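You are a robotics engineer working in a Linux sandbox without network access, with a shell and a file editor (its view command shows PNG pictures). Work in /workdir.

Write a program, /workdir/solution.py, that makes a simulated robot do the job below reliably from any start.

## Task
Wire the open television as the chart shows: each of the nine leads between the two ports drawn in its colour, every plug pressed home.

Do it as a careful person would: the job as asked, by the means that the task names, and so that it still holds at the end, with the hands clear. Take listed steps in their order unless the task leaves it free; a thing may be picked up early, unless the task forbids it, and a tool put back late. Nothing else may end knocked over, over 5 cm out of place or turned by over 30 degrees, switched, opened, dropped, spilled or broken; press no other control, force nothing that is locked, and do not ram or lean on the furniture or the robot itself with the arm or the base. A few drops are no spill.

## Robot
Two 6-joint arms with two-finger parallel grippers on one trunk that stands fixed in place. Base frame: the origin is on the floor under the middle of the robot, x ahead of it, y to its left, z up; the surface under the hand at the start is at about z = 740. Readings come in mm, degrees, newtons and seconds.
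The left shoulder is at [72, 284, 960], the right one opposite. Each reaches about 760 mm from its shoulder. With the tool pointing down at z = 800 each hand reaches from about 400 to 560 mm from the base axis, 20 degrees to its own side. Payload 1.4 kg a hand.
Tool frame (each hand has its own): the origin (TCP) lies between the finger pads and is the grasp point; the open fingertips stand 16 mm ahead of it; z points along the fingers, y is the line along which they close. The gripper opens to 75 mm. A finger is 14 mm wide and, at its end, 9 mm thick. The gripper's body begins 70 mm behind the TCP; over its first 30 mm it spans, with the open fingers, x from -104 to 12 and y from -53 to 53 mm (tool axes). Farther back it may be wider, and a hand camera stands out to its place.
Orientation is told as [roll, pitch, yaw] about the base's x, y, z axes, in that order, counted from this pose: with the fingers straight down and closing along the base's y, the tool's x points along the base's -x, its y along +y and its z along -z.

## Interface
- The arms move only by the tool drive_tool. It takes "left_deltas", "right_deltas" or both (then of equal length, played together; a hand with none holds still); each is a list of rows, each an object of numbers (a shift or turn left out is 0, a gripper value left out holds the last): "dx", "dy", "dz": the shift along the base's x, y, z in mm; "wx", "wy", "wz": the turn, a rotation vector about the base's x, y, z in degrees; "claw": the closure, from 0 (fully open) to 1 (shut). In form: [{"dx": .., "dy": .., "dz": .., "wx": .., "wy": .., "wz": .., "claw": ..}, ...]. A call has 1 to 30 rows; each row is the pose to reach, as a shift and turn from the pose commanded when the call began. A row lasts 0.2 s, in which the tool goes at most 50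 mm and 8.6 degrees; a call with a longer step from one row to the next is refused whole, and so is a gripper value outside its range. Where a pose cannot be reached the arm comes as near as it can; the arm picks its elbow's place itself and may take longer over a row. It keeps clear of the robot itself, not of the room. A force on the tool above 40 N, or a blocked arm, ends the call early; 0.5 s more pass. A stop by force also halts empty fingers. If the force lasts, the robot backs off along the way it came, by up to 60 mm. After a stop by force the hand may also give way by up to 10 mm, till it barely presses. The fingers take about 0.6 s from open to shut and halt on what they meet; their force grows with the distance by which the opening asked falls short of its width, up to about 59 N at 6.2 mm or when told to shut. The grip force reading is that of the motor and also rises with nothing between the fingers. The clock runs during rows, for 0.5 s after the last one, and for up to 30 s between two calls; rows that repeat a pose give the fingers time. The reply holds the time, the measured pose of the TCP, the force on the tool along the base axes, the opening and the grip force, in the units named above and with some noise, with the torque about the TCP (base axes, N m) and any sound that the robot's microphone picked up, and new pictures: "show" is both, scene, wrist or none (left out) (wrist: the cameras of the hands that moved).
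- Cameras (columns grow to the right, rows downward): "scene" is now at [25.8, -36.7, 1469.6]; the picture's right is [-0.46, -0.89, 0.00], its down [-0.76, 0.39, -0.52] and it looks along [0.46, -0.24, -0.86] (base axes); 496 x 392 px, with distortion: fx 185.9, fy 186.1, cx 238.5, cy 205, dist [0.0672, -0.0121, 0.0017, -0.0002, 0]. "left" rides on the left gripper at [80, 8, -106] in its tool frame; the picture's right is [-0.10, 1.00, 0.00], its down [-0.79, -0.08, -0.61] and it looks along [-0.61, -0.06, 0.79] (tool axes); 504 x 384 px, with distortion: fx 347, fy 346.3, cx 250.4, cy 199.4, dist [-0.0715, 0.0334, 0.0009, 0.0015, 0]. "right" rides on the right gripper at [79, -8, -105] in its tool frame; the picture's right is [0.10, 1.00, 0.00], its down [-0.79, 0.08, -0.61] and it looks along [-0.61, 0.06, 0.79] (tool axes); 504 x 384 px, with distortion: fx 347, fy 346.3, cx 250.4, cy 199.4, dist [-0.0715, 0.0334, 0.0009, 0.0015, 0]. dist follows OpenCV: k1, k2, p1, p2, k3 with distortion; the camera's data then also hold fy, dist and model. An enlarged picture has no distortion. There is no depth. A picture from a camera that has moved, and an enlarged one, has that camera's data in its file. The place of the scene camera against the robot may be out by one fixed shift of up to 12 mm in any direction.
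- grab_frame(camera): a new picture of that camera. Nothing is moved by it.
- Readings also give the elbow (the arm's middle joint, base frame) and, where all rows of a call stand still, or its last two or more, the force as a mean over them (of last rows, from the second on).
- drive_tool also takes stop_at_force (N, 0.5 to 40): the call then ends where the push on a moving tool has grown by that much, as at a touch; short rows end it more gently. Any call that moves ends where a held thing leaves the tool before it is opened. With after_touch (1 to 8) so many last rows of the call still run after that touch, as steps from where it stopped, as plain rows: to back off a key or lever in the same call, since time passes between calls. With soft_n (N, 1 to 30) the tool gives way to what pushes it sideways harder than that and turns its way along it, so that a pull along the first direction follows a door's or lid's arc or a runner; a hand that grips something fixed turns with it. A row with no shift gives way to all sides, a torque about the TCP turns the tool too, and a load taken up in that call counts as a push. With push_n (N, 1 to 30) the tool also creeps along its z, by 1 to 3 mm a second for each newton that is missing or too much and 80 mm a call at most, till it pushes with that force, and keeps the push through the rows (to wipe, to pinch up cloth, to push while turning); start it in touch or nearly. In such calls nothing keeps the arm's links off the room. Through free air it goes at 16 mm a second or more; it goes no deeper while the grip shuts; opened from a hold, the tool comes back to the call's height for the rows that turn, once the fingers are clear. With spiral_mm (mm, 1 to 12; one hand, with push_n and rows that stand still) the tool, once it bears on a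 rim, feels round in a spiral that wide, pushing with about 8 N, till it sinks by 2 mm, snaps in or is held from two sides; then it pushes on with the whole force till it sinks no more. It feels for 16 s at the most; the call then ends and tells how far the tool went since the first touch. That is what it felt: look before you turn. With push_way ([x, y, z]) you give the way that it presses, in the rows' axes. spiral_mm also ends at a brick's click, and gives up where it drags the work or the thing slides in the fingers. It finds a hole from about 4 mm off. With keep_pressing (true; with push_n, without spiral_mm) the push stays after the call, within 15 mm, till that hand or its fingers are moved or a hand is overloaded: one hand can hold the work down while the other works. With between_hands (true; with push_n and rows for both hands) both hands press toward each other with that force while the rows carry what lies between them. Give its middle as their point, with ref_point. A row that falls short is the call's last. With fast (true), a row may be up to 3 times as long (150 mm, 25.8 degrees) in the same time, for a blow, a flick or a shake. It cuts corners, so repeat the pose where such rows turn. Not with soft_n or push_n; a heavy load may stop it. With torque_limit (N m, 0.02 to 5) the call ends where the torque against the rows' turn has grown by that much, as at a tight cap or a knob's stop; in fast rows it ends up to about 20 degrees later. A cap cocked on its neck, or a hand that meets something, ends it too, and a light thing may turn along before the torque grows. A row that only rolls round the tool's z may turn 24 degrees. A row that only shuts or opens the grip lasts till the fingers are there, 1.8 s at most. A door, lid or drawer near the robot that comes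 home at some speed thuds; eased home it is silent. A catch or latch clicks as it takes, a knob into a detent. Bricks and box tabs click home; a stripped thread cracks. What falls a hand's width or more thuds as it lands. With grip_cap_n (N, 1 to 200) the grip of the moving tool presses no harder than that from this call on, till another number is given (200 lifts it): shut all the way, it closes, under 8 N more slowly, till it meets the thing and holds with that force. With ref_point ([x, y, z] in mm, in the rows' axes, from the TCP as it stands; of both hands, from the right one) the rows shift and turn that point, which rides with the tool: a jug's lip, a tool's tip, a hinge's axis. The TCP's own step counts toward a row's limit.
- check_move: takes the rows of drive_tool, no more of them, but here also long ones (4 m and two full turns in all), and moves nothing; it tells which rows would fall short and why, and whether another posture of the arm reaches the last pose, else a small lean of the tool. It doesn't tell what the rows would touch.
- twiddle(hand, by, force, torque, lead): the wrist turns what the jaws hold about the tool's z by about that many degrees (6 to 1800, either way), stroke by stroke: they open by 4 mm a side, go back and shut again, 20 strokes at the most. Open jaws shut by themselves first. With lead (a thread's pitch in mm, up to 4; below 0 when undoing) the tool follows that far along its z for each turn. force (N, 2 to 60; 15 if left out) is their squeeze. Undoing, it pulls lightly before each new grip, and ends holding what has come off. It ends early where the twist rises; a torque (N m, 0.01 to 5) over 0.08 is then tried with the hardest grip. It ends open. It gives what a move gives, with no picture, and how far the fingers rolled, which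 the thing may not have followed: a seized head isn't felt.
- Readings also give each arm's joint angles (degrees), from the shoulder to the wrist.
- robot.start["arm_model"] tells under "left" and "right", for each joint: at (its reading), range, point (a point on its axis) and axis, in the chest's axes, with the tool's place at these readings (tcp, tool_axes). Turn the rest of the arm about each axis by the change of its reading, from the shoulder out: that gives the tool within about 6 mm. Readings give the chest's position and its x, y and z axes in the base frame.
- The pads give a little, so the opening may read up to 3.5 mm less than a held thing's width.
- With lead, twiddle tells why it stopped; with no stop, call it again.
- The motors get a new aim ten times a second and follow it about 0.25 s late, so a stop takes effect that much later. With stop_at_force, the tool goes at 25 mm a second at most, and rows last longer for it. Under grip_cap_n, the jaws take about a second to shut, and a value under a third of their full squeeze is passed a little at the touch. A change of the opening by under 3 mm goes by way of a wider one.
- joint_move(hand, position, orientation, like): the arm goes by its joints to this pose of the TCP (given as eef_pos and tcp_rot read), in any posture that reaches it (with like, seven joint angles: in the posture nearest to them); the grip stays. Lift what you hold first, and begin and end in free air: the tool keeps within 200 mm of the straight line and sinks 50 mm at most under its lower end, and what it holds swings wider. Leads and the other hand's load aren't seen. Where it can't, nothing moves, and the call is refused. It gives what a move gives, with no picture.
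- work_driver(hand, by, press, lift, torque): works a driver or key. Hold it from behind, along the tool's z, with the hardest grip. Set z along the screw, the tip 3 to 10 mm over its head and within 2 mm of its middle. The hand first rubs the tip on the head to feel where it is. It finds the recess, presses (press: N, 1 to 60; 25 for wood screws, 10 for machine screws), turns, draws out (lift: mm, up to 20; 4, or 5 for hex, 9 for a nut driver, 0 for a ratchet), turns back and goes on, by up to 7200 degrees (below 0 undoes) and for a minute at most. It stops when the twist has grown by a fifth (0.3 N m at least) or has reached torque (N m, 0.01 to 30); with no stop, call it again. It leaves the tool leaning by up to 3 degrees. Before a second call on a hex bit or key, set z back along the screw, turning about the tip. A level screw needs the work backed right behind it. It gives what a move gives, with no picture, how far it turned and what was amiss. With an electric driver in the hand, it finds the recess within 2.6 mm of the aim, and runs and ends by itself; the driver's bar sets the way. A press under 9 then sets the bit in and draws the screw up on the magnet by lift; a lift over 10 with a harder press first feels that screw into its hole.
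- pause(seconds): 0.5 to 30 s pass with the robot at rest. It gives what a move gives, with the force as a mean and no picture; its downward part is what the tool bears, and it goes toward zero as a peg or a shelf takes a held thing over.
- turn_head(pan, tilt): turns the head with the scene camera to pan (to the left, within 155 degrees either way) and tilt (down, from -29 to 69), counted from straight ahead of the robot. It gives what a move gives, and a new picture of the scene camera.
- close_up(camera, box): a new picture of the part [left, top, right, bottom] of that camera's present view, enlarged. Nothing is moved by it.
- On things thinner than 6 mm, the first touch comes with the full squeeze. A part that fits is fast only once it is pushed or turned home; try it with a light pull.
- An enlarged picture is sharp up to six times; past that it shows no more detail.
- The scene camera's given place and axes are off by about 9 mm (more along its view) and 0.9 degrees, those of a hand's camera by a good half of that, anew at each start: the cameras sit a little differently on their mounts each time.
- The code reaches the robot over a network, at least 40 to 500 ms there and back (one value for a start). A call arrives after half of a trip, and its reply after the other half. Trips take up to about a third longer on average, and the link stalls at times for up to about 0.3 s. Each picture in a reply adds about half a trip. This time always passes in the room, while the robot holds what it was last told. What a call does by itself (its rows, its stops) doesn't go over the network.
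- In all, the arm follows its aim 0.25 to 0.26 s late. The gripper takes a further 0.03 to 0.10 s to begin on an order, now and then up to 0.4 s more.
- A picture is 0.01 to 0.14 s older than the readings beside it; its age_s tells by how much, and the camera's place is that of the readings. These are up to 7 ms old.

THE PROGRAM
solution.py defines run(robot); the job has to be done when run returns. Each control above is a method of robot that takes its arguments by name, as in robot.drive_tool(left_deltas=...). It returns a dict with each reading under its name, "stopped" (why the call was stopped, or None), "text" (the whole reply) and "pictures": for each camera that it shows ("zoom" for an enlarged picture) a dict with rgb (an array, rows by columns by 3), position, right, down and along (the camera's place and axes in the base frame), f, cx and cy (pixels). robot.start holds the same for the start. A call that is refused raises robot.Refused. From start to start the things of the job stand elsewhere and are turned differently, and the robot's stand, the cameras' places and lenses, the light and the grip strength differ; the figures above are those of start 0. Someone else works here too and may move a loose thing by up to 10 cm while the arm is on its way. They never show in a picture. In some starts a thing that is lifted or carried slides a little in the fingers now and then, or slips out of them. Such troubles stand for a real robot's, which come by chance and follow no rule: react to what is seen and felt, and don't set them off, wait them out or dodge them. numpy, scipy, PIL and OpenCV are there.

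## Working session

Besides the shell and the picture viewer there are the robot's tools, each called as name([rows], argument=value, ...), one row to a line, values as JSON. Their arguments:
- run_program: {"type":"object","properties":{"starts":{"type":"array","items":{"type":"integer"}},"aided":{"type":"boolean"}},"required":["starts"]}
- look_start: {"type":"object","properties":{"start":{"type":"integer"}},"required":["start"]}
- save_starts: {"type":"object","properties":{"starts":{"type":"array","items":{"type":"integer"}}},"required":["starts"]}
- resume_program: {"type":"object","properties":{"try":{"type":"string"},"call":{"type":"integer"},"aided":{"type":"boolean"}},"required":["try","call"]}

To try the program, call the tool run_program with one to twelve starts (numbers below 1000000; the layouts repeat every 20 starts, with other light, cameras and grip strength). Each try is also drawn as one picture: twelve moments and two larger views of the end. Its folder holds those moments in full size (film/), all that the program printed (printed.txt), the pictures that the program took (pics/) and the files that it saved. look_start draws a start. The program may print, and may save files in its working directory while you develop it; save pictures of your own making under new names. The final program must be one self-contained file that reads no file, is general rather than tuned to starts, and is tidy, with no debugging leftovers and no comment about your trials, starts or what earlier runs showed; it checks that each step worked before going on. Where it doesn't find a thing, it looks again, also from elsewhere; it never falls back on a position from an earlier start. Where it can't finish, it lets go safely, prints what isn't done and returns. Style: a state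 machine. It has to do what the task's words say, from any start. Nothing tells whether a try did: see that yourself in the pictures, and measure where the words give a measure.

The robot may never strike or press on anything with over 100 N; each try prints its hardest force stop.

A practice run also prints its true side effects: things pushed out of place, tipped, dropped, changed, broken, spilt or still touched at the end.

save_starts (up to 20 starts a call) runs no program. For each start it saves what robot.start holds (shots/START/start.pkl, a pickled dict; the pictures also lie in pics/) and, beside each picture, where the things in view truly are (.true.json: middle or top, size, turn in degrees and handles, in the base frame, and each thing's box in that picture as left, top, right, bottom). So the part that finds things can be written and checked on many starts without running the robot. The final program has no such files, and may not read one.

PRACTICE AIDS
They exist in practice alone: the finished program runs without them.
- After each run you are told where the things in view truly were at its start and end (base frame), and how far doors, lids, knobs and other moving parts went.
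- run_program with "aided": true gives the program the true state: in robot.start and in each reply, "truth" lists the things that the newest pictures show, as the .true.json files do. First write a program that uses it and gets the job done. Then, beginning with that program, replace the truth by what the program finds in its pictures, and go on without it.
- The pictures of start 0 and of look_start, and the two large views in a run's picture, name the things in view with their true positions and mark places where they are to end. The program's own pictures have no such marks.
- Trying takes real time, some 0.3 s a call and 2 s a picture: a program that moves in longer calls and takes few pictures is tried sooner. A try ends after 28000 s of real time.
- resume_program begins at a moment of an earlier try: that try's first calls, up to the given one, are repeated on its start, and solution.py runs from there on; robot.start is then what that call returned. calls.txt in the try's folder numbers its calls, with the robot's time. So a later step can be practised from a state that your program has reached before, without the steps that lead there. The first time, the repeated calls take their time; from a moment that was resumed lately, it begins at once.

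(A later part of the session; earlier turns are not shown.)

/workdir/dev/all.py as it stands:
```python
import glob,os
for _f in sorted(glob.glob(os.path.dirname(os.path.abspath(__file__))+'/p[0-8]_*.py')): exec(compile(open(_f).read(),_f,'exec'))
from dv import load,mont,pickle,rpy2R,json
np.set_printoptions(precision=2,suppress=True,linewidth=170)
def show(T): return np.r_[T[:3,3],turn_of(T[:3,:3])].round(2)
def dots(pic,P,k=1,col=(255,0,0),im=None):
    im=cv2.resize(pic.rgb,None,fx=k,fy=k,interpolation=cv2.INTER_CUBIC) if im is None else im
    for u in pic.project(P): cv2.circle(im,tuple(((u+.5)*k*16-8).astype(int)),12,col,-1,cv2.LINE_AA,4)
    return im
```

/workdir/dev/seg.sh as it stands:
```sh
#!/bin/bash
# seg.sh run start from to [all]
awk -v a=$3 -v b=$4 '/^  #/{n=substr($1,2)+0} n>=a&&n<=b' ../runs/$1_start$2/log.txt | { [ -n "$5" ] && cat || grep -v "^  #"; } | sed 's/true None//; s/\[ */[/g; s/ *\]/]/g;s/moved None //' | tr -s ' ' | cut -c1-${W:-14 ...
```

```bash
cd /workdir/dev; W=150 ./seg.sh 056 91 405 436 ; echo; W=140 ./seg.sh 056 99 585 712 | grep -v "press\|land" | head -70
```

```text
 close 408 [66. -59.7 -17.7] tilt 2.19 hd -101.13 moved [9.1 -0. -2.2 -0.1 9.9 -6.1] sh 0.67 true 4
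 wrong 12.85
 close 411 [65.1 -52.8 -17.7] tilt 26.65 hd 94.17 moved [6.7 -0.2 -1.8 -1.6 41.6 2.8] sh 0.67 true 14
 wrong 41.59
 close 415 [62.9 -56.9 -17.7] tilt 8.36 hd 167.79 moved [-4. -2.4 -0.3 6.1 -3.8 9.9] sh 0.49 true 33
 wrong 16.78
 close 418 [59.9 -60.1 -17.7] tilt 12.09 hd -154.42 moved [-3.6 -2.5 0.3 1.7 -7.3 2.5] sh 0.48 true 34
 close 421 [60.2 -62.5 -17.7] tilt 6.02 hd -158.58 moved [-2.3 0.7 0.2 -4.8 3.7 -2.3] sh 0.54 true 34
 close 424 [62.4 -62.7 -17.7] tilt 5.56 hd -121.11 moved [0. 2.1 -0.2 -2.9 -2.3 -4.1] sh 0.39 true 35
STATE carry blue 845.4
 held 429 a 6.07 grip [0.9 0.2 11.8] moved [-2.4 0.1 0.2] sh 0.59 tilt 18.76 true 45
bearing [-85. 20. 0.] 3.55
bearing [-85. 40. 0.] 2.64
bearing [-85. 40. 0.] 2.69
bearing [-85. 30. 0.] 3.35
bearing [-85. 20. 0.] 4.0
STATE insert blue 854.2
sight left 20 [6.9 0.9 -3.6 0. 1.3 -0.2] 0.75
sight left 0 [0.3 -0.6 -0.1 -0. 0.2 0.1] 0.75
 held 436 a 7.06 grip [1. 0.3 11.8] moved [0.4 0. 0.1] sh 0.46 tilt 1.44 true 26
 held 436 a -21.36 grip [6.2 -0.1 14.1] moved [-3.7 -0.5 0.7] sh 0.89 tilt 27.28 true 26
 lean 0 -94.0
SETBACK insert its plug didn't go in
STATE recover blue 860.0
STATE resume blue 860.0


 close 586 [69.1 -61.8 -17.7] tilt 12.08 hd -81.83 moved [7. 3.1 -1.8 -1.7 0. -2.3] sh 0.71 
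 wrong 3.04
 close 588 [68.3 -62. -17.7] tilt 17.37 hd -82.38 moved [-0.2 -0.9 0. -0.3 -5.3 -1.1] sh 0.66 
 close 590 [67.3 -60.9 -17.7] tilt 22.69 hd -86.21 moved [1.1 -0.9 -0.4 1.1 -5.4 0.8] sh 0.56 
 close 592 [66.9 -61.9 -17.7] tilt 29.97 hd -89.99 moved [-0.9 -0.5 0.4 1.8 -7.2 -1.2] sh 0.53 
STATE carry red 1162.5
 held 597 a -4.78 grip [2.9 0.8 13.9] moved [-0.1 0.7 1.3] sh 0.56 tilt 36.65 
bearing [-70. 20. 0.] 4.0
bearing [-100. 20. 0.] 3.7
bearing [-85. 30. 0.] 3.35
bearing [-70. 20. 0.] 3.8
bearing [-70. 20. 0.] 4.0
STATE insert red 1172.1
sight left 20 [-6.8 8.5 7.3 -2. -0.4 0.3] 0.87
sight left 0 [0.1 0.2 -0.2 0.1 -0. 0.] 0.86
 held 604 a -11.68 grip [3.6 0.9 14.5] moved [-1.4 0.1 0.4] sh 0.64 tilt 6.8 
 lean 0 25.57
 held 607 a -11.71 grip [3.6 0.9 14.4] moved [-0.1 0. -0.] sh 0.67 tilt 0.28 
 slot 607 [-0.7 0. -0.2] sh 0.25
sight left 0 [0.4 -0. 2.9 -0.3 -0.6 -0.1] 0.84
 held 610 a -11.69 grip [3.6 0.9 14.4] moved [0. -0. -0.] sh 0.63 tilt 0.77 
 slot 610 [-0.2 -0.2 -0.1] sh 0.48
 MISS touched 1.82 now [5.2 -0.8 1.8]
 miss 618 [5.2 169.2 1.8] tilt 1.5 hd -2.76 sh 0 
 held 620 a -11.93 grip [1.9 0.7 16.8] moved [-0.4 -0.1 -0.1] sh 0.66 tilt 1.34 
 lean 0 26.38
 held 623 a -11.99 grip [1.9 0.7 16.7] moved [-0. 0. -0.] sh 0.68 tilt 0.11 
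 slot 623 [-1.1 -0.6 -0.3] sh 0.44
sight left 0 [0.1 0.5 0.5 0. 0.1 -0.1] 0.84
 held 626 a -11.99 grip [1.9 0.7 16.7] moved [-0. -0. -0.] sh 0.7 tilt 0.14 
 slot 626 [-0.2 -0.2 -0.1] sh 0.64
 MISS touched 0.57 now [0.9 -0.6 0.6]
 miss 630 [0.9 169.4 0.6] tilt 0.26 hd -26.99 sh 0 
 held 632 a -11.65 grip [1.3 0.5 17.8] moved [0.2 -0.2 -0.3] sh 0.67 tilt 0.22 
 lean 0 26.32
 held 634 a -11.66 grip [1.3 0.6 17.7] moved [-0. 0.1 -0.] sh 0.69 tilt 0.18 
 slot 634 [-0.7 0.5 -0.3] sh 0.5
 MISS touched -0.11 now [4.5 0.2 -6.4]
 miss 640 [4.5 170.2 -6.4] tilt 1.11 hd 3.75 sh 0 
 held 642 a -7.95 grip [1.5 -1. 18.5] moved [1.8 -1.5 -0.1] sh 0.64 tilt 3.01 
 lean 0 26.39
 held 644 a -7.99 grip [1.5 -1.1 18.5] moved [0. -0.1 0.] sh 0.69 tilt 0.09 
 slot 644 [4.3 1.1 1.6] sh 0.43
sight left 0 [0.4 0.2 -1.1 0.2 0.4 0.1] 0.84
 held 647 a -8.08 grip [1.5 -1. 18.5] moved [-0. 0.1 0.] sh 0.64 tilt 0.4 
 slot 647 [0.3 -0.1 0.1] sh 0.27
 MISS touched -5.23 now [6. -2.1 -5.2]
 miss 651 [6. 167.9 -5.2] tilt 1.43 hd -20.63 sh 0 
 held 653 a -11.7 grip [4.1 -0.2 14.9] moved [-0.8 0.6 0.4] sh 0.69 tilt 4.48 
 lean 0 26.69
 held 655 a -11.73 grip [4.1 -0.2 14.9] moved [-0. 0. 0.] sh 0.59 tilt 0.12 
 slot 655 [3.9 -2.1 1.3] sh 0.0
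sight left 0 [0.2 0.1 1.1 -0.2 -0.3 -0.1] 0.84
 held 658 a -11.76 grip [4.1 -0.2 15.] moved [0. -0. 0.] sh 0.59 tilt 0.39 
 slot 658 [4.8 -2.7 1.6] sh 0.94
 MISS touched -6.48 now [6.6 -1.7 -6.5]
 miss 664 [6.6 168.3 -6.5] tilt 1.49 hd -10.8 sh 0 
 held 666 a -8.94 grip [6.7 -0.1 9.7] moved [0.5 -0.2 -0.1] sh 0.73 tilt 1.76 
 lean 0 25.57
 held 668 a -8.93 grip [6.7 -0.1 9.7] moved [0. -0. -0.] sh 0.82 tilt 0.19 
 slot 668 [-4.6 2.9 -1.8] sh 0.56
 MISS touched -6.36 now [7.2 -1.3 -6.4]
 miss 671 [7.2 168.7 -6.4] tilt 1.61 hd -17.76 sh 0 
 held 673 a -9.26 grip [9.4 0.2 5.] moved [-0.2 -0. 0.4] sh 0.72 tilt 1.49 
 lean 0 22.25
 held 675 a -9.2 grip [9.4 0.1 5.] moved [-0. -0. -0.] sh 0.73 tilt 0.17 
 slot 675 [4.8 -0.7 1.7] sh 0.0
sight left 0 [-0.3 0. -0.8 0. 0. 0.1] 0.83
 held 678 a -9.14 grip [9.4 0.2 5.] moved [0. 0.1 -0.] sh 0.76 tilt 0.11 
 slot 678 [-0.9 -0.1 -0.3] sh 0.37
```

```bash
cd /workdir/dev; python kv.py 056 91:408 91:411 91:415 91:424 99:586 99:592 99:604 99:618:miss 99:630:miss 99:640:miss 82:669 84:299 89:315 89:328 91:591 99:174
```

```text
(no output)
```

View /workdir/dev/a.png

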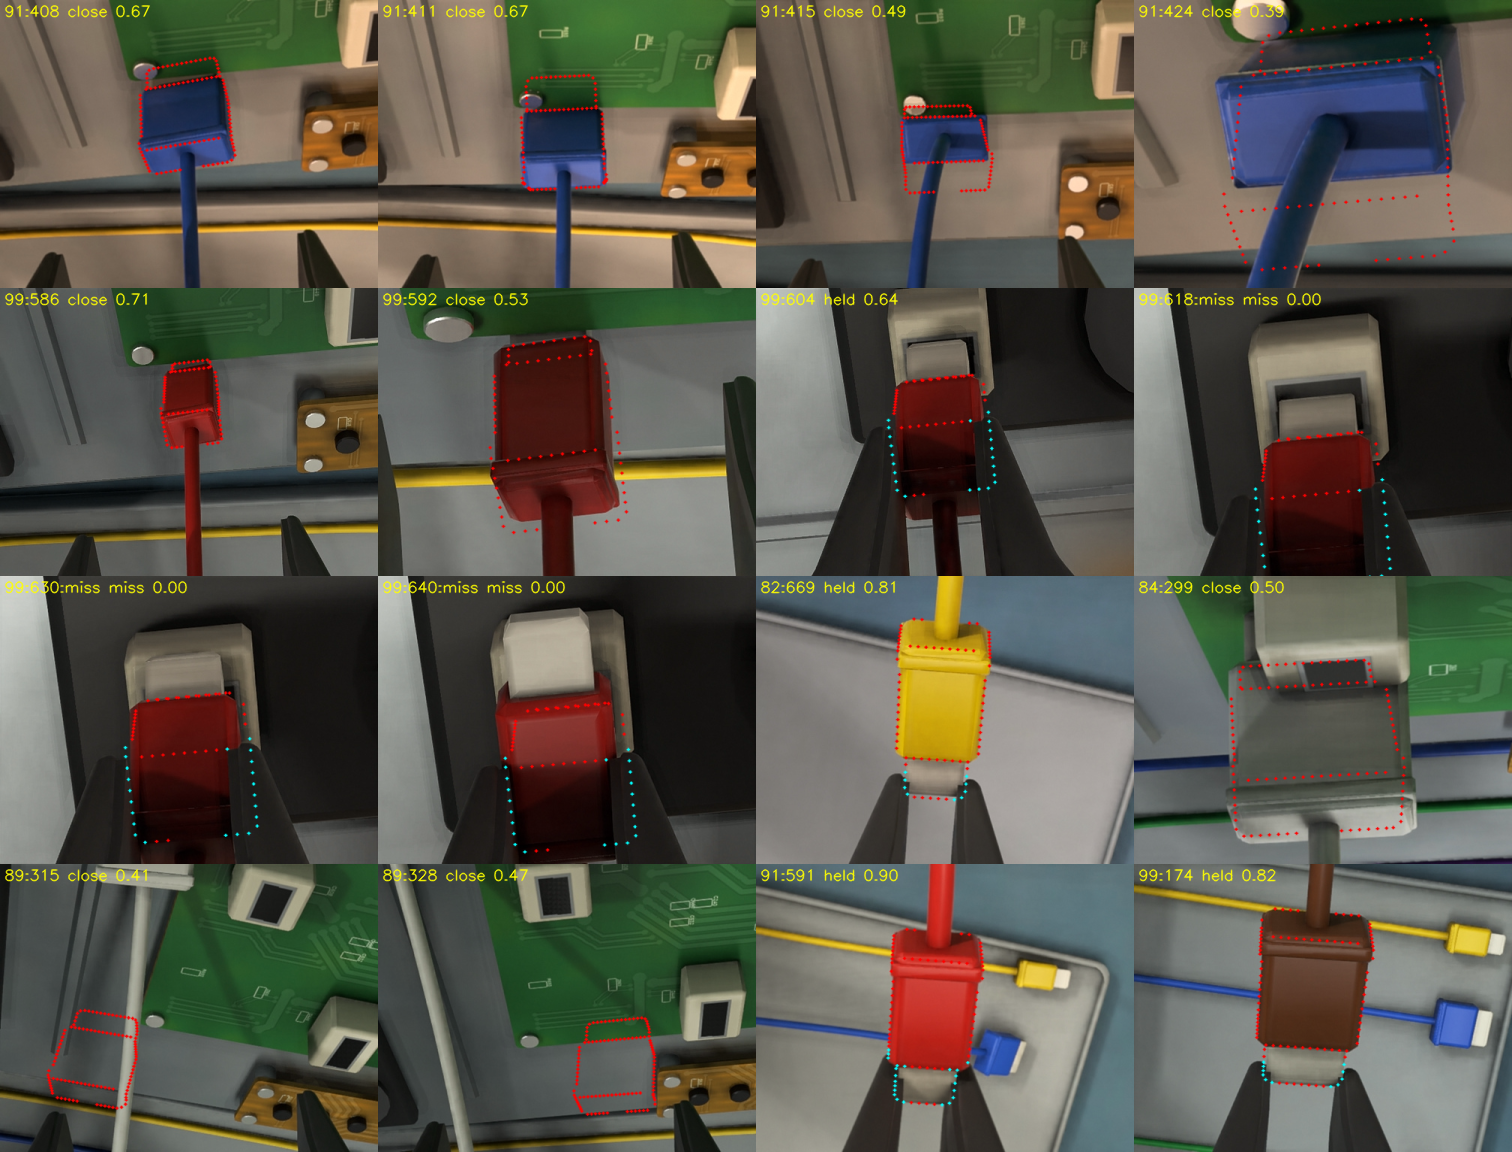

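```bash
cd /workdir/dev; wc -l p*.py; cat p1_geom.py p3_plug.py
```

```text
   55 p0_dbg.py
  276 p1_geom.py
  138 p2_tv.py
  262 p3_plug.py
  107 p4_hand.py
  259 p5_arm.py
  448 p6_work.py
  349 p7_job.py
    6 p8_dbg.py
   31 pd.py
   16 plate.py
   18 plate2.py
   12 plot.py
   16 pops.py
 1993 total
import copy
import re
from collections import Counter
from functools import lru_cache, partial

import cv2
import numpy as np
from scipy.optimize import linear_sum_assignment
from scipy.sparse import coo_matrix
from scipy.sparse.csgraph import dijkstra
from scipy.spatial.distance import cdist
from scipy.spatial.transform import Rotation

# ---------------------------------------------------------------- geometry
# Poses are 4 x 4 matrices; lengths are in mm and angles in degrees.

UP = np.array([0.0, 0.0, 1.0])


def pose(p=(0, 0, 0), R=None):
    T = np.eye(4)
    T[:3, 3] = p
    if R is not None:
        T[:3, :3] = R
    return T


def turn(vector):
    """The rotation matrix of a rotation vector."""
    return Rotation.from_rotvec(np.radians(vector)).as_matrix()


def turn_of(R):
    return np.degrees(Rotation.from_matrix(R).as_rotvec())


def rx(a):
    c, s = np.cos(np.radians(a)), np.sin(np.radians(a))
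    return np.array([[1, 0, 0], [0, c, -s], [0, s, c]])


def ry(a):
    c, s = np.cos(np.radians(a)), np.sin(np.radians(a))
    return np.array([[c, 0, s], [0, 1, 0], [-s, 0, c]])


def rz(a):
    c, s = np.cos(np.radians(a)), np.sin(np.radians(a))
    return np.array([[c, -s, 0], [s, c, 0], [0, 0, 1]])


def inv(T):
    return pose(-T[:3, :3].T @ T[:3, 3], T[:3, :3].T)


def apply(T, points):
    return np.asarray(points, float) @ T[:3, :3].T + T[:3, 3]


def norm(v):
    return np.linalg.norm(v, axis=-1)


def unit(v):
    v = np.asarray(v, float)
    return v / np.maximum(norm(v), 1e-9)[..., None]


def heading(v):
    return np.degrees(np.arctan2(v[1], v[0]))


def wrap(a):
    return (a + 180) % 360 - 180


def lattice(*axes):
    """All combinations of the given values, one to a row."""
    return np.stack(np.meshgrid(*axes, indexing="ij"), -1).reshape(-1, len(axes)).astype(float)


def span(reach, step):
    return np.arange(-round(reach / step), round(reach / step) + 1) * step


def nudge(x, about):
    """The motion that shifts by x[:3] and turns by x[3:] about a point."""
    R = turn(x[3:])
    return pose(about - R @ about + x[:3], R)


def lifted(T, height):
    return pose(height * UP) @ T


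def backed(T, distance):
    return T @ pose(-distance * UP)


def blend(a, b, k):
    """The pose that lies the share k of the way from a to b."""
    return pose((1 - k) * a[:3, 3] + k * b[:3, 3], turn(k * turn_of(b[:3, :3] @ a[:3, :3].T)) @ a[:3, :3])


class Picture:
    """A picture with its camera, whose pose is T."""

    def __init__(self, data):
        self.rgb = np.asarray(data["rgb"])
        self.size = np.array(self.rgb.shape[1::-1])
        axes = np.column_stack([data["right"], data["down"], data["along"]])
        self.T = pose(data["position"], Rotation.from_matrix(axes).as_matrix())
        self.f = np.array([data["f"], data.get("fy", data["f"])], float)
        self.c = np.array([data["cx"], data["cy"]], float)
        self.dist = np.array(data.get("dist", np.zeros(5)), float)
        self.log = np.log(cv2.GaussianBlur(self.rgb.astype(np.float32), (0, 0), 0.7) + 12)
        self.mask = np.zeros(self.rgb.shape[:2], np.uint8)

    @property
    def eye(self):
        return self.T[:3, 3]

    def project(self, points):
        q = (np.asarray(points, float) - self.eye) @ self.T[:3, :3]
        depth = np.maximum(q[..., 2], 1e-3)
        x, y = np.clip(q[..., 0] / depth, -2, 2), np.clip(q[..., 1] / depth, -2, 2)
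        if self.dist.any():
            k1, k2, p1, p2, k3 = self.dist
            r = x * x + y * y
            g = 1 + r * (k1 + r * (k2 + r * k3))
            x, y = x * g + 2 * p1 * x * y + p2 * (r + 2 * x * x), y * g + p1 * (r + 2 * y * y) + 2 * p2 * x * y
        return np.stack([x, y], -1) * self.f + self.c

    def rays(self, pixels):
        xy = (np.asarray(pixels, float).reshape(-1, 2) - self.c) / self.f
        if self.dist.any():
            xy = cv2.undistortPointsIter(xy[:, None], np.eye(3), self.dist, None, None, (3, 30, 1e-8))[:, 0]
        return unit(np.c_[xy, np.ones(len(xy))] @ self.T[:3, :3].T)

    def on_plane(self, pixels, frame, z):
        """Where the pixels' rays meet the level z of a frame, in that frame."""
        eye, rays = apply(inv(frame), self.eye), self.rays(pixels) @ frame[:3, :3]
        return eye + rays * ((z - eye[2]) / np.minimum(rays[:, 2:], -1e-3))

    def inside(self, uv, margin=0):
        return ((uv >= margin) & (uv <= self.size - 1 - margin)).all(-1)

    def hide(self, points, margin=0):
        """Marks what lies behind the convex body of these points as not to be used."""
        hull = cv2.convexHull(np.round(self.project(points)).astype(np.int32))
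        cv2.fillConvexPoly(self.mask, hull, 1)
        if margin:
            cv2.polylines(self.mask, [hull], True, 1, 2 * margin)

    def shows(self, uv, margin=0):
        return self.inside(uv, margin) & (sample(self.mask, uv) == 0)


def sample(image, uv):
    """The image's values at pixels of any array shape."""
    flat = np.asarray(uv, np.float32).reshape(-1, 2)
    count, width = len(flat), 1024
    flat = np.concatenate([flat, np.zeros((-count % width or width, 2), np.float32)]).reshape(-1, width, 2)
    out = cv2.remap(image, flat, None, cv2.INTER_LINEAR, borderMode=cv2.BORDER_REPLICATE)
    return out.reshape(-1, *image.shape[2:])[:count].reshape(uv.shape[:-1] + image.shape[2:])


class Edges:
    """Points on a model's edges: place, tangent, outward direction and the step in log colour from outside to inside."""

    def __init__(self):
        self.rows = []

    def line(self, a, b, out, step, gap, trim=0.0):
        a, b = np.array(a, float), np.array(b, float)
        length = norm(b - a) - 2 * trim
        count = max(int(round(length / gap)), 1)
        for k in range(count):
            along = trim + length * (k + 0.5) / count
            self.rows.append(np.r_[a + unit(b - a) * along, unit(b - a), out, step])

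    def rectangle(self, x0, x1, y0, y1, z, step, gap, trim):
        self.line((x0, y0, z), (x0, y1, z), (-1, 0, 0), step, gap, trim)
        self.line((x1, y0, z), (x1, y1, z), (1, 0, 0), step, gap, trim)
        self.line((x0, y0, z), (x1, y0, z), (0, -1, 0), step, gap, trim)
        self.line((x0, y1, z), (x1, y1, z), (0, 1, 0), step, gap, trim)

    def done(self):
        return np.array(self.rows)


def edge_pixels(pic, T, edges):
    """The pixels of a model's edge points and their outward normals in the picture."""
    P = apply(T, edges[:, :3])
    uv = pic.project(P)
    along = unit(pic.project(P + 0.2 * edges[:, 3:6] @ T[:3, :3].T) - uv)
    normal = along[:, ::-1] * [1, -1]
    outward = pic.project(P + 0.2 * edges[:, 6:9] @ T[:3, :3].T) - uv
    return uv, normal * np.where((normal * outward).sum(1) < 0, -1, 1)[:, None]


def contrast(change, step):
    """How strongly a change of log colour goes the expected way; with a step of zero, any way counts."""
    return np.where(step.any(-1), (change * step).sum(-1), 0.5 * norm(change))


def seek_edges(pic, uv, normal, step, reach):
    """Looks along each normal for the expected colour step. Gives the offset in pixels and the step's strength."""
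    offsets = np.arange(-reach - 2, reach + 3.0)
    side = normal[:, None, ::-1] * [1, -1]
    line = uv[:, None] + offsets[None, :, None] * normal[:, None]
    colours = sum(sample(pic.log, line + k * side) for k in (-1, 0, 1)) / 3
    slope = contrast(colours[:, :-2] - colours[:, 2:], step[:, None])
    near = 1 - 0.5 * (offsets[2:-2] / (reach + 1)) ** 2
    peak = (slope[:, 1:-1] >= slope[:, :-2]) & (slope[:, 1:-1] >= slope[:, 2:])
    best = (np.where(peak, np.sqrt(np.maximum(slope[:, 1:-1], 0)), 0) * near).argmax(1)
    rows = np.arange(len(uv))
    a, b, c = slope[rows, best], slope[rows, best + 1], slope[rows, best + 2]
    fine = np.clip(0.5 * (a - c) / np.minimum(a - 2 * b + c, -1e-6), -0.5, 0.5)
    return offsets[best + 2] + fine, np.where(peak[rows, best], b, 0)


def score_shifts(pic, T, edges, shifts, gap, cap=0.3, toll=0.0):
    """How many of a model's edge points fit the picture at each shift of its pose T, less a toll for each that shows.

    The colours are probed a gap of pixels to both sides, and their contrast counts up to the cap.
    """
    normal = edge_pixels(pic, T, edges)[1]
    uv = pic.project(apply(T, edges[:, :3]) + shifts[:, None])
    change = sample(pic.log, uv - gap * normal) - sample(pic.log, uv + gap * normal)
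    return ((np.clip(contrast(change, edges[:, 9:12]) / cap, -1, 1) - toll) * pic.shows(uv)).sum(1)


def leeway(shifts, turns, ray=None, depth=0.0, spin=0.0):
    """How far a pose may be from its guess, as a covariance.

    If a ray is given, it may shift along it only by the depth, and turn about it by the spin more.
    """
    spread = np.diag(np.r_[shifts, turns] ** 2.0)
    if ray is not None:
        along = np.outer(ray, ray)
        spread[:3, :3] = (np.eye(3) - along) @ spread[:3, :3] @ (np.eye(3) - along) + depth ** 2 * along
        spread[3:, 3:] += spin ** 2 * along
    return spread + 1e-6 * np.eye(6)


def fit_edges(pics, edges, T, spread, reaches, about, prior=None, floor=0.06):
    """Moves a model's pose T till its edges lie on those of the pictures. Gives the pose and the share that fits.

    spread: the leeway from the prior, in the model's axes and with turns about a point.
    """
    about, prior = np.array(about, float), T if prior is None else prior
    pull, share = np.linalg.inv(spread), 0.0
    for reach in reaches:
        rows = []
        for pic in pics:
            uv, normal = edge_pixels(pic, T, edges)
            use = pic.shows(uv, 3)
            if use.any():
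                uv, normal, part = uv[use], normal[use], edges[use]
                moved = [pic.project(apply(T @ nudge(d, about), part[:, :3])) for d in 0.05 * np.eye(6)]
                slopes = [((m - uv) * normal).sum(1) / 0.05 for m in moved]
                rows += list(np.column_stack([*seek_edges(pic, uv, normal, part[:, 9:12], reach), *slopes]))
        if len(rows) < 6:
            return T, 0.0
        miss, strength, J = np.split(np.array(rows), [1, 2], axis=1)
        miss, weight = miss[:, 0], np.clip(strength[:, 0] / floor - 1, 0, 1)
        away = inv(prior) @ T
        away = np.r_[apply(away, about) - about, turn_of(away[:3, :3])]
        x, noise = np.zeros(6), max(reach / 2.5, 1.0)
        for scale in (2.0, 1.4, 1.0, 0.7, 0.5, 0.5):
            w = weight / (1 + ((miss - J @ x) / (scale * noise)) ** 2) ** 2 / noise ** 2
            x = np.linalg.solve(J.T @ (J * w[:, None]) + pull, J.T @ (w * miss) - pull @ away)
        T = T @ nudge(x, about)
        share = float((weight * (abs(miss - J @ x) < 1.5 * noise)).mean())
    return T, share


# ---------------------------------------------------------------- leads and their plugs
# A plug's frame: the origin at the tip of its tongue, z the way it goes in, y along its width.

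TONGUE, PLUG_LENGTH, PLUG_THICKNESS, CABLE = 7.5, 24.2, 9.0, 202.0
BODY = np.array([0, 0, -16.0])  # the middle of a plug's body
COLOURS = {
    "yellow": (230, 200, 33), "blue": (52, 91, 197), "brown": (118, 68, 46),
    "green": (50, 155, 66), "white": (232, 230, 222), "pink": (229, 113, 159),
    "purple": (127, 61, 177), "red": (204, 49, 42), "orange": (233, 116, 33),
}
CELL = 1.5  # the size of a cell in the maps on which leads are sought


class Lead:
    """A lead and its two sockets, the nearer one first."""

    def __init__(self, colour, sockets):
        self.colour, self.width = colour, SOCKETS[sockets[0], 2]
        self.sockets = sorted(sockets, key=lambda socket: SOCKETS[socket, :2] @ [1, -0.01])
        self.seated, self.setbacks = [], 0

    @property
    def free(self):
        """The socket to fill next."""
        return next(socket for socket in self.sockets if socket not in self.seated)


def chroma(log):
    return log - np.mean(log, axis=-1, keepdims=True)


def hue_of(colour):
    """The direction in log colour in which a lead stands out."""
    return np.array(WHITE) if colour == "white" else unit(chroma(np.log(np.array(COLOURS[colour]) + 12.0)))


def unlikeness(log, colour):
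    """How far log colours are from a lead's colour, in light, shade or glare."""
    gain, glare = lattice(0.8 ** np.arange(-1, 6), [0, 25, 55]).T
    shades = np.log(np.minimum(gain[:, None] * np.add.outer(glare, COLOURS[colour]), 255) + 12)
    tolls = 0.08 * abs(np.log(gain / 0.8)) + glare * (1.5 - gain) / 500
    return (cdist(shades, log.reshape(-1, 3)) + tolls[:, None]).min(0).reshape(log.shape[:-1])


class Map:
    """A picture's colours at a grid of points."""

    def __init__(self, pic, grid):
        uv = pic.project(grid)
        self.grid, self.log, self.seen = grid, sample(pic.log, uv), pic.shows(uv)
        self.unlike = {colour: unlikeness(self.log, colour) for colour in COLOURS}

    def ground(self, size):
        return cv2.medianBlur(np.uint8(np.clip(40 * self.log + 0.5, 0, 255)), size).astype(np.float32) / 40

    def like(self, colour, reach=21):
        """How much each point looks like a lead of this colour, from 0 to 1. White outshines the ground within a reach."""
        if colour == "white":
            brighter = self.log.mean(-1) - cv2.dilate(self.ground(31).mean(-1), np.ones((reach, reach), np.uint8))
            like = np.clip(brighter / 0.09 - 0.3, 0, 1) * np.clip(2 - norm(chroma(self.log)) / 0.15, 0, 1)
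        else:
            own, rival = self.unlike[colour], np.min([self.unlike[other] for other in COLOURS if other != colour], 0)
            like = np.clip(0.5 + (rival - own) / 0.25, 0, 1) * np.clip((0.75 - own) / 0.3, 0, 1)
        return np.float32(like * self.seen)

    def like_cable(self, colour):
        """The same, with what is so thin that its colour blends with the ground's."""
        ground = self.ground(9)
        change, full = chroma(self.log - ground), chroma(np.log(0.8 * np.array(COLOURS[colour]) + 12) - ground)
        thin = np.clip(norm(change) / norm(full) / 0.35, 0, 1) * np.clip(((unit(change) * unit(full)).sum(-1) - 0.9) / 0.05, 0, 1)
        return np.float32(np.maximum(self.like(colour), thin * self.seen * (colour != "white")))


def level_grid(frame, xs, ys):
    return apply(frame, lattice(xs, ys, [0])).reshape(len(xs), len(ys), 3)


def plug_pose(tip, yaw, tilt):
    """A plug's pose. At a tilt of 0 it points down, at -90 along the heading yaw."""
    return pose(tip, rz(yaw) @ ry(tilt) @ DOWN)


def spot_plugs(like, line, grid, width, count):
    """The likeliest plugs on maps of likeness to plug and cable, whose cells lie at the grid's points: score and pose."""
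    u, v = np.meshgrid(span(39, CELL), span(39, CELL), indexing="ij")

    def mean_over(part, image=like):
        return cv2.filter2D(image, -1, np.float32(part / part.sum()), borderType=cv2.BORDER_CONSTANT)

    yaws, scores = np.arange(0, 360, 10), []
    for yaw in yaws:
        along, across, _ = np.tensordot(rz(-yaw), [u, v, 0 * u], 1)
        body = mean_over((abs(along) < 8) & (abs(across) < width / 2))
        cable = mean_over((along < -13) & (along > -36) & (abs(across) < 2), line)
        beside = (along < 10) & (along > -36) & (abs(abs(across) - np.where(along > -12, width / 2 + 7, 8)) < 2.5)
        around = mean_over(beside | (abs(along - 22) < 3) & (abs(across) < width / 2 + 3))
        scores.append(np.minimum(body, 0.45 + cable) + 0.3 * np.minimum(cable, body) - 1.5 * around)
    best, turned, found = np.max(scores, 0), np.argmax(scores, 0), []
    for _ in range(count):
        at = np.unravel_index(best.argmax(), best.shape)
        found.append((best[at], plug_pose(grid[at], yaws[turned[at]], -90) @ pose(-BODY)))
        best[norm(grid - grid[at]) < 25] = -1
    return found


def cheapest_ways(cost, ends):
    """The cells on the cheapest way over a map from each of these cells to each earlier one."""
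    index = np.arange(cost.size).reshape(cost.shape)
    links = [(index[1:], index[:-1], 1), (index[:, 1:], index[:, :-1], 1),
             (index[1:, 1:], index[:-1, :-1], 1.41), (index[1:, :-1], index[:-1, 1:], 1.41)]
    a, b, length = np.hstack([[one.ravel(), other.ravel(), np.full(one.size, step)] for one, other, step in links])
    a, b = a.astype(int), b.astype(int)
    graph = coo_matrix((length * (cost.flat[a] + cost.flat[b]), (a, b)), (cost.size, cost.size)).tocsr()
    before = dijkstra(graph, False, ends, return_predecessors=True)[1]
    for i in range(len(ends)):
        for j in range(i):
            way = [ends[j]]
            while way[-1] != ends[i]:
                way.append(before[i, way[-1]])
            yield i, j, np.array(way)


def map_bench(pic, low, high):
    """The map on which lying leads are sought between two corners."""
    xs, ys = np.arange(low[0], high[0], CELL), np.arange(low[1], high[1], CELL)
    return Map(pic, level_grid(pose((TRAY_Z + PLUG_THICKNESS / 2) * UP), xs, ys))


def find_lead(pic, bench, lead):
    """Seeks a lying lead on a map. Gives a score and, for both ends, a score and the plug's pose.

    Where a straight lead has one end hidden, that end gets a score of 0.
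    """
    line, points = bench.like_cable(lead.colour), bench.grid.reshape(-1, 3)
    spots, options = spot_plugs(bench.like(lead.colour), line, bench.grid, lead.width, 6), []
    for score, plug in spots:
        ways = turned(plug, BODY, rolls=span(14, 1))
        cells = np.array([apply(T, lattice([0], span(3, 1.5), np.arange(-160, -30, 5)))[:, :2] for T in ways])
        filled = sample(line, ((cells - points[0, :2]) / CELL)[..., ::-1]).reshape(len(ways), 5, -1).max(1).mean(1)
        plug = ways[int(round(np.flatnonzero(filled > filled.max() - 0.02).mean()))]
        other = backed(plug, CABLE + 2 * PLUG_LENGTH) @ pose(R=rx(180))
        options.append((score + 2 * filled.max() - 1.5, [(score, plug), (0.0, other)]))
    ends = [norm(points - apply(plug, [0, 0, -PLUG_LENGTH])).argmin() for _, plug in spots]
    for i, j, way in cheapest_ways(1.25 - line, ends):
        length = norm(np.diff(points[np.r_[way[::8], way[-1]]], axis=0)).sum()
        slack = length - norm(points[way[0]] - points[way[-1]])
        score = min(spots[i][0], spots[j][0]) + line.flat[way].mean() - abs(length - CABLE) / 60 - min(slack / 100, 0.5)
        options.append((score, [spots[i], spots[j]]))
    score, ends = max(options, key=lambda option: option[0])
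    return score, [(own, come_to_rest(pic, plug)) for own, plug in ends]


def come_to_rest(pic, plug):
    """The pose of a lying plug, moved along the camera's ray onto the set if that is where the ray comes down."""
    tip = pic.on_plane(pic.project(plug[:3, 3]), np.eye(4), BOARD_Z + PLUG_THICKNESS / 2)[0]
    return pose(tip, plug[:3, :3]) if top_of(FLOORS, tip) > TRAY_Z else plug


def seated_plug(socket):
    return plug_pose(mouth(socket) - TONGUE * UP, 0, 0)


def stands_in(pic, lead, socket):
    """How much the place of a seated plug's upper half has the lead's colour, from 0 to 1."""
    like = Map(pic, level_grid(pose(mouth(socket) + 13 * UP), span(39, 1.3), span(39, 1.3))).like(lead.colour, 1)
    return float(cv2.blur(like, (int(lead.width / 1.3) - 1, 7))[28:33, 28:33].max())


def slab(x, y, z, bevel=0.0):
    """The corners of a level rectangle about the z axis, with its corners cut off."""
    return np.vstack([lattice([-x, x], [bevel - y, y - bevel], [z]), lattice([bevel - x, x - bevel], [-y, y], [z])])


@lru_cache
def plug_parts(width):
    """The corners of a plug's body, collar and tongue."""
    x, y = PLUG_THICKNESS / 2, width / 2
    body = np.vstack([slab(x - 0.8, y - 0.8, -7.5), slab(x, y, -8.3, 0.8), slab(x, y, -23.4, 0.8), slab(x - 0.8, y - 0.8, -24.2)])
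    collar = np.vstack([slab(x + 0.35, y + 0.35, -21.2, 0.3), slab(x + 0.35, y + 0.35, -23.0, 0.3)])
    tongue = np.vstack([slab(2.32, y - 1.28, -7.5), slab(2.32, y - 1.28, -1.35), slab(1.47, y - 2.13, 0)])
    return body, collar, tongue


def within(ring, uv):
    """Which pixels lie inside a convex ring of pixels."""
    side, to = np.roll(ring, -1, 0) - ring, uv[:, None] - ring
    cross = side[:, 0] * to[..., 1] - side[:, 1] * to[..., 0]
    return (cross > 0).all(1) | (cross < 0).all(1)


def plug_edges(pic, T, lead, gap=1.0, shaded=False):
    """The outline of a plug and the edge of its rear face, as the picture's camera sees them at the pose T.

    In a hand's shade a white plug may be darker than what lies behind it.
    """
    eye = apply(inv(T), pic.eye)
    rings = [part[cv2.convexHull(np.float32(pic.project(apply(T, part))), returnPoints=False)[:, 0]] for part in plug_parts(lead.width)]
    outlines = [pic.project(apply(T, ring)) for ring in rings]
    from_behind = eye[2] < -TONGUE
    covers = ([1] if from_behind else [1, 2], [0], [0] if from_behind else [])
    hue, rows = hue_of(lead.colour), []
    for k, ring in enumerate(rings):
        sides = np.roll(ring, -1, 0) - ring
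        outs = unit(np.cross(sides, ring - eye))
        outs *= np.sign((outs * (ring - ring.mean(0))).sum(1))[:, None]
        counts = (norm(sides) / gap - 0.2).astype(int)
        on = np.repeat(np.arange(len(ring)), counts)
        along = (np.arange(len(on)) - (np.cumsum(counts) - counts)[on] + 0.5) / counts[on]
        points = ring[on] + along[:, None] * sides[on]
        inside = np.array([within(outline, pic.project(apply(T, points))) for outline in outlines])
        steps = np.outer(np.ones(len(on)) if k < 2 else -1.0 * inside[0], hue)
        if lead.colour == "white":
            steps[inside[2] | (k == 2) | shaded] = 0
        at_cable = (points[:, 2] < -20) & (abs(points[:, 1]) < 2.5)
        rows += list(np.hstack([points, unit(sides)[on], outs[on], steps])[~inside[covers[k]].any(0) & ~at_cable])
    if eye[2] < -PLUG_LENGTH - 20 and abs(eye[0]) > 20:
        for y in np.arange(1.2 - lead.width / 2, lead.width / 2 - 1, gap):
            rows.append([np.sign(eye[0]) * 4.1, y, -23.8, 0, 1, 0, 0, 0, -1, 0, 0, 0])
    return np.array(rows)


def coloured(pic, T, lead):
    """How much of a plug's body at the pose T has the lead's hue in the picture."""
    uv = pic.project(apply(T, lattice([0], span(lead.width / 2 - 1.5, 1), np.arange(-22, -9))))
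    tint = chroma(sample(pic.log, uv[pic.shows(uv)]))
    fits = norm(tint) < 0.35 if lead.colour == "white" else tint @ hue_of(lead.colour) > np.maximum(0.75 * norm(tint), 0.1)
    return fits.sum() / max(len(fits), 1)


def turned(plug, about, rolls=(0,), tilts=(0,), twists=(0,)):
    """The plug's pose, turned about one of its points and its x, y and z axes in each of these ways."""
    return [plug @ nudge(np.r_[0, 0, 0, spin], about) for spin in lattice(rolls, tilts, twists)]


def fit_plug(pics, lead, guesses, shifts, spread, steps=(0, 0, 0), shaded=False):
    """Tries each pose at each shift in pictures from one place, and refines the best. Gives the pose and its fit (0 to 1).

    steps: by how much the best are also tried turned to both sides about each axis.
    """
    scale = pics[0].f[0] / norm(guesses[0][:3, 3] - pics[0].eye)

    def best_of(poses, shifts, gap, count):
        ranked = []
        for T in poses:
            edges = plug_edges(pics[0], T, lead, gap, shaded)
            score = np.mean([score_shifts(pic, T, edges, shifts, max(0.5 * gap * scale, 1.2), 0.2, 0.3) for pic in pics], 0)
            T = pose(shifts[score.argmax()]) @ T
            ranked.append((score.max() * min(coloured(pics[0], T, lead) + 0.3, 1), T))
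        return sorted(ranked, key=lambda item: -item[0])[:count]

    fits, near = [], lattice(span(1.5, 0.5), span(1.5, 0.5), [0]) @ pics[0].T[:3, :3].T
    for _, start in best_of(guesses, shifts, 1.5, 4):
        if any(steps):
            start = best_of(turned(start, BODY, *[sorted({-step, 0, step}) for step in steps]), near, 1.0, 1)[0][1]
        T = start
        for reach in (1.2, 0.7, 0.35):
            edges = plug_edges(pics[0], T, lead, 1.0, shaded)
            T, share = fit_edges(pics, edges, T, spread, [max(round(reach * scale), 2)] * 2, BODY, start, 0.04)
        fits.append((best_of([T], np.zeros((1, 3)), 0.5, 1)[0][0], T, share * min(coloured(pics[0], T, lead) / 0.6, 1)))
    return max(fits, key=lambda fit: fit[0])[1:]
```

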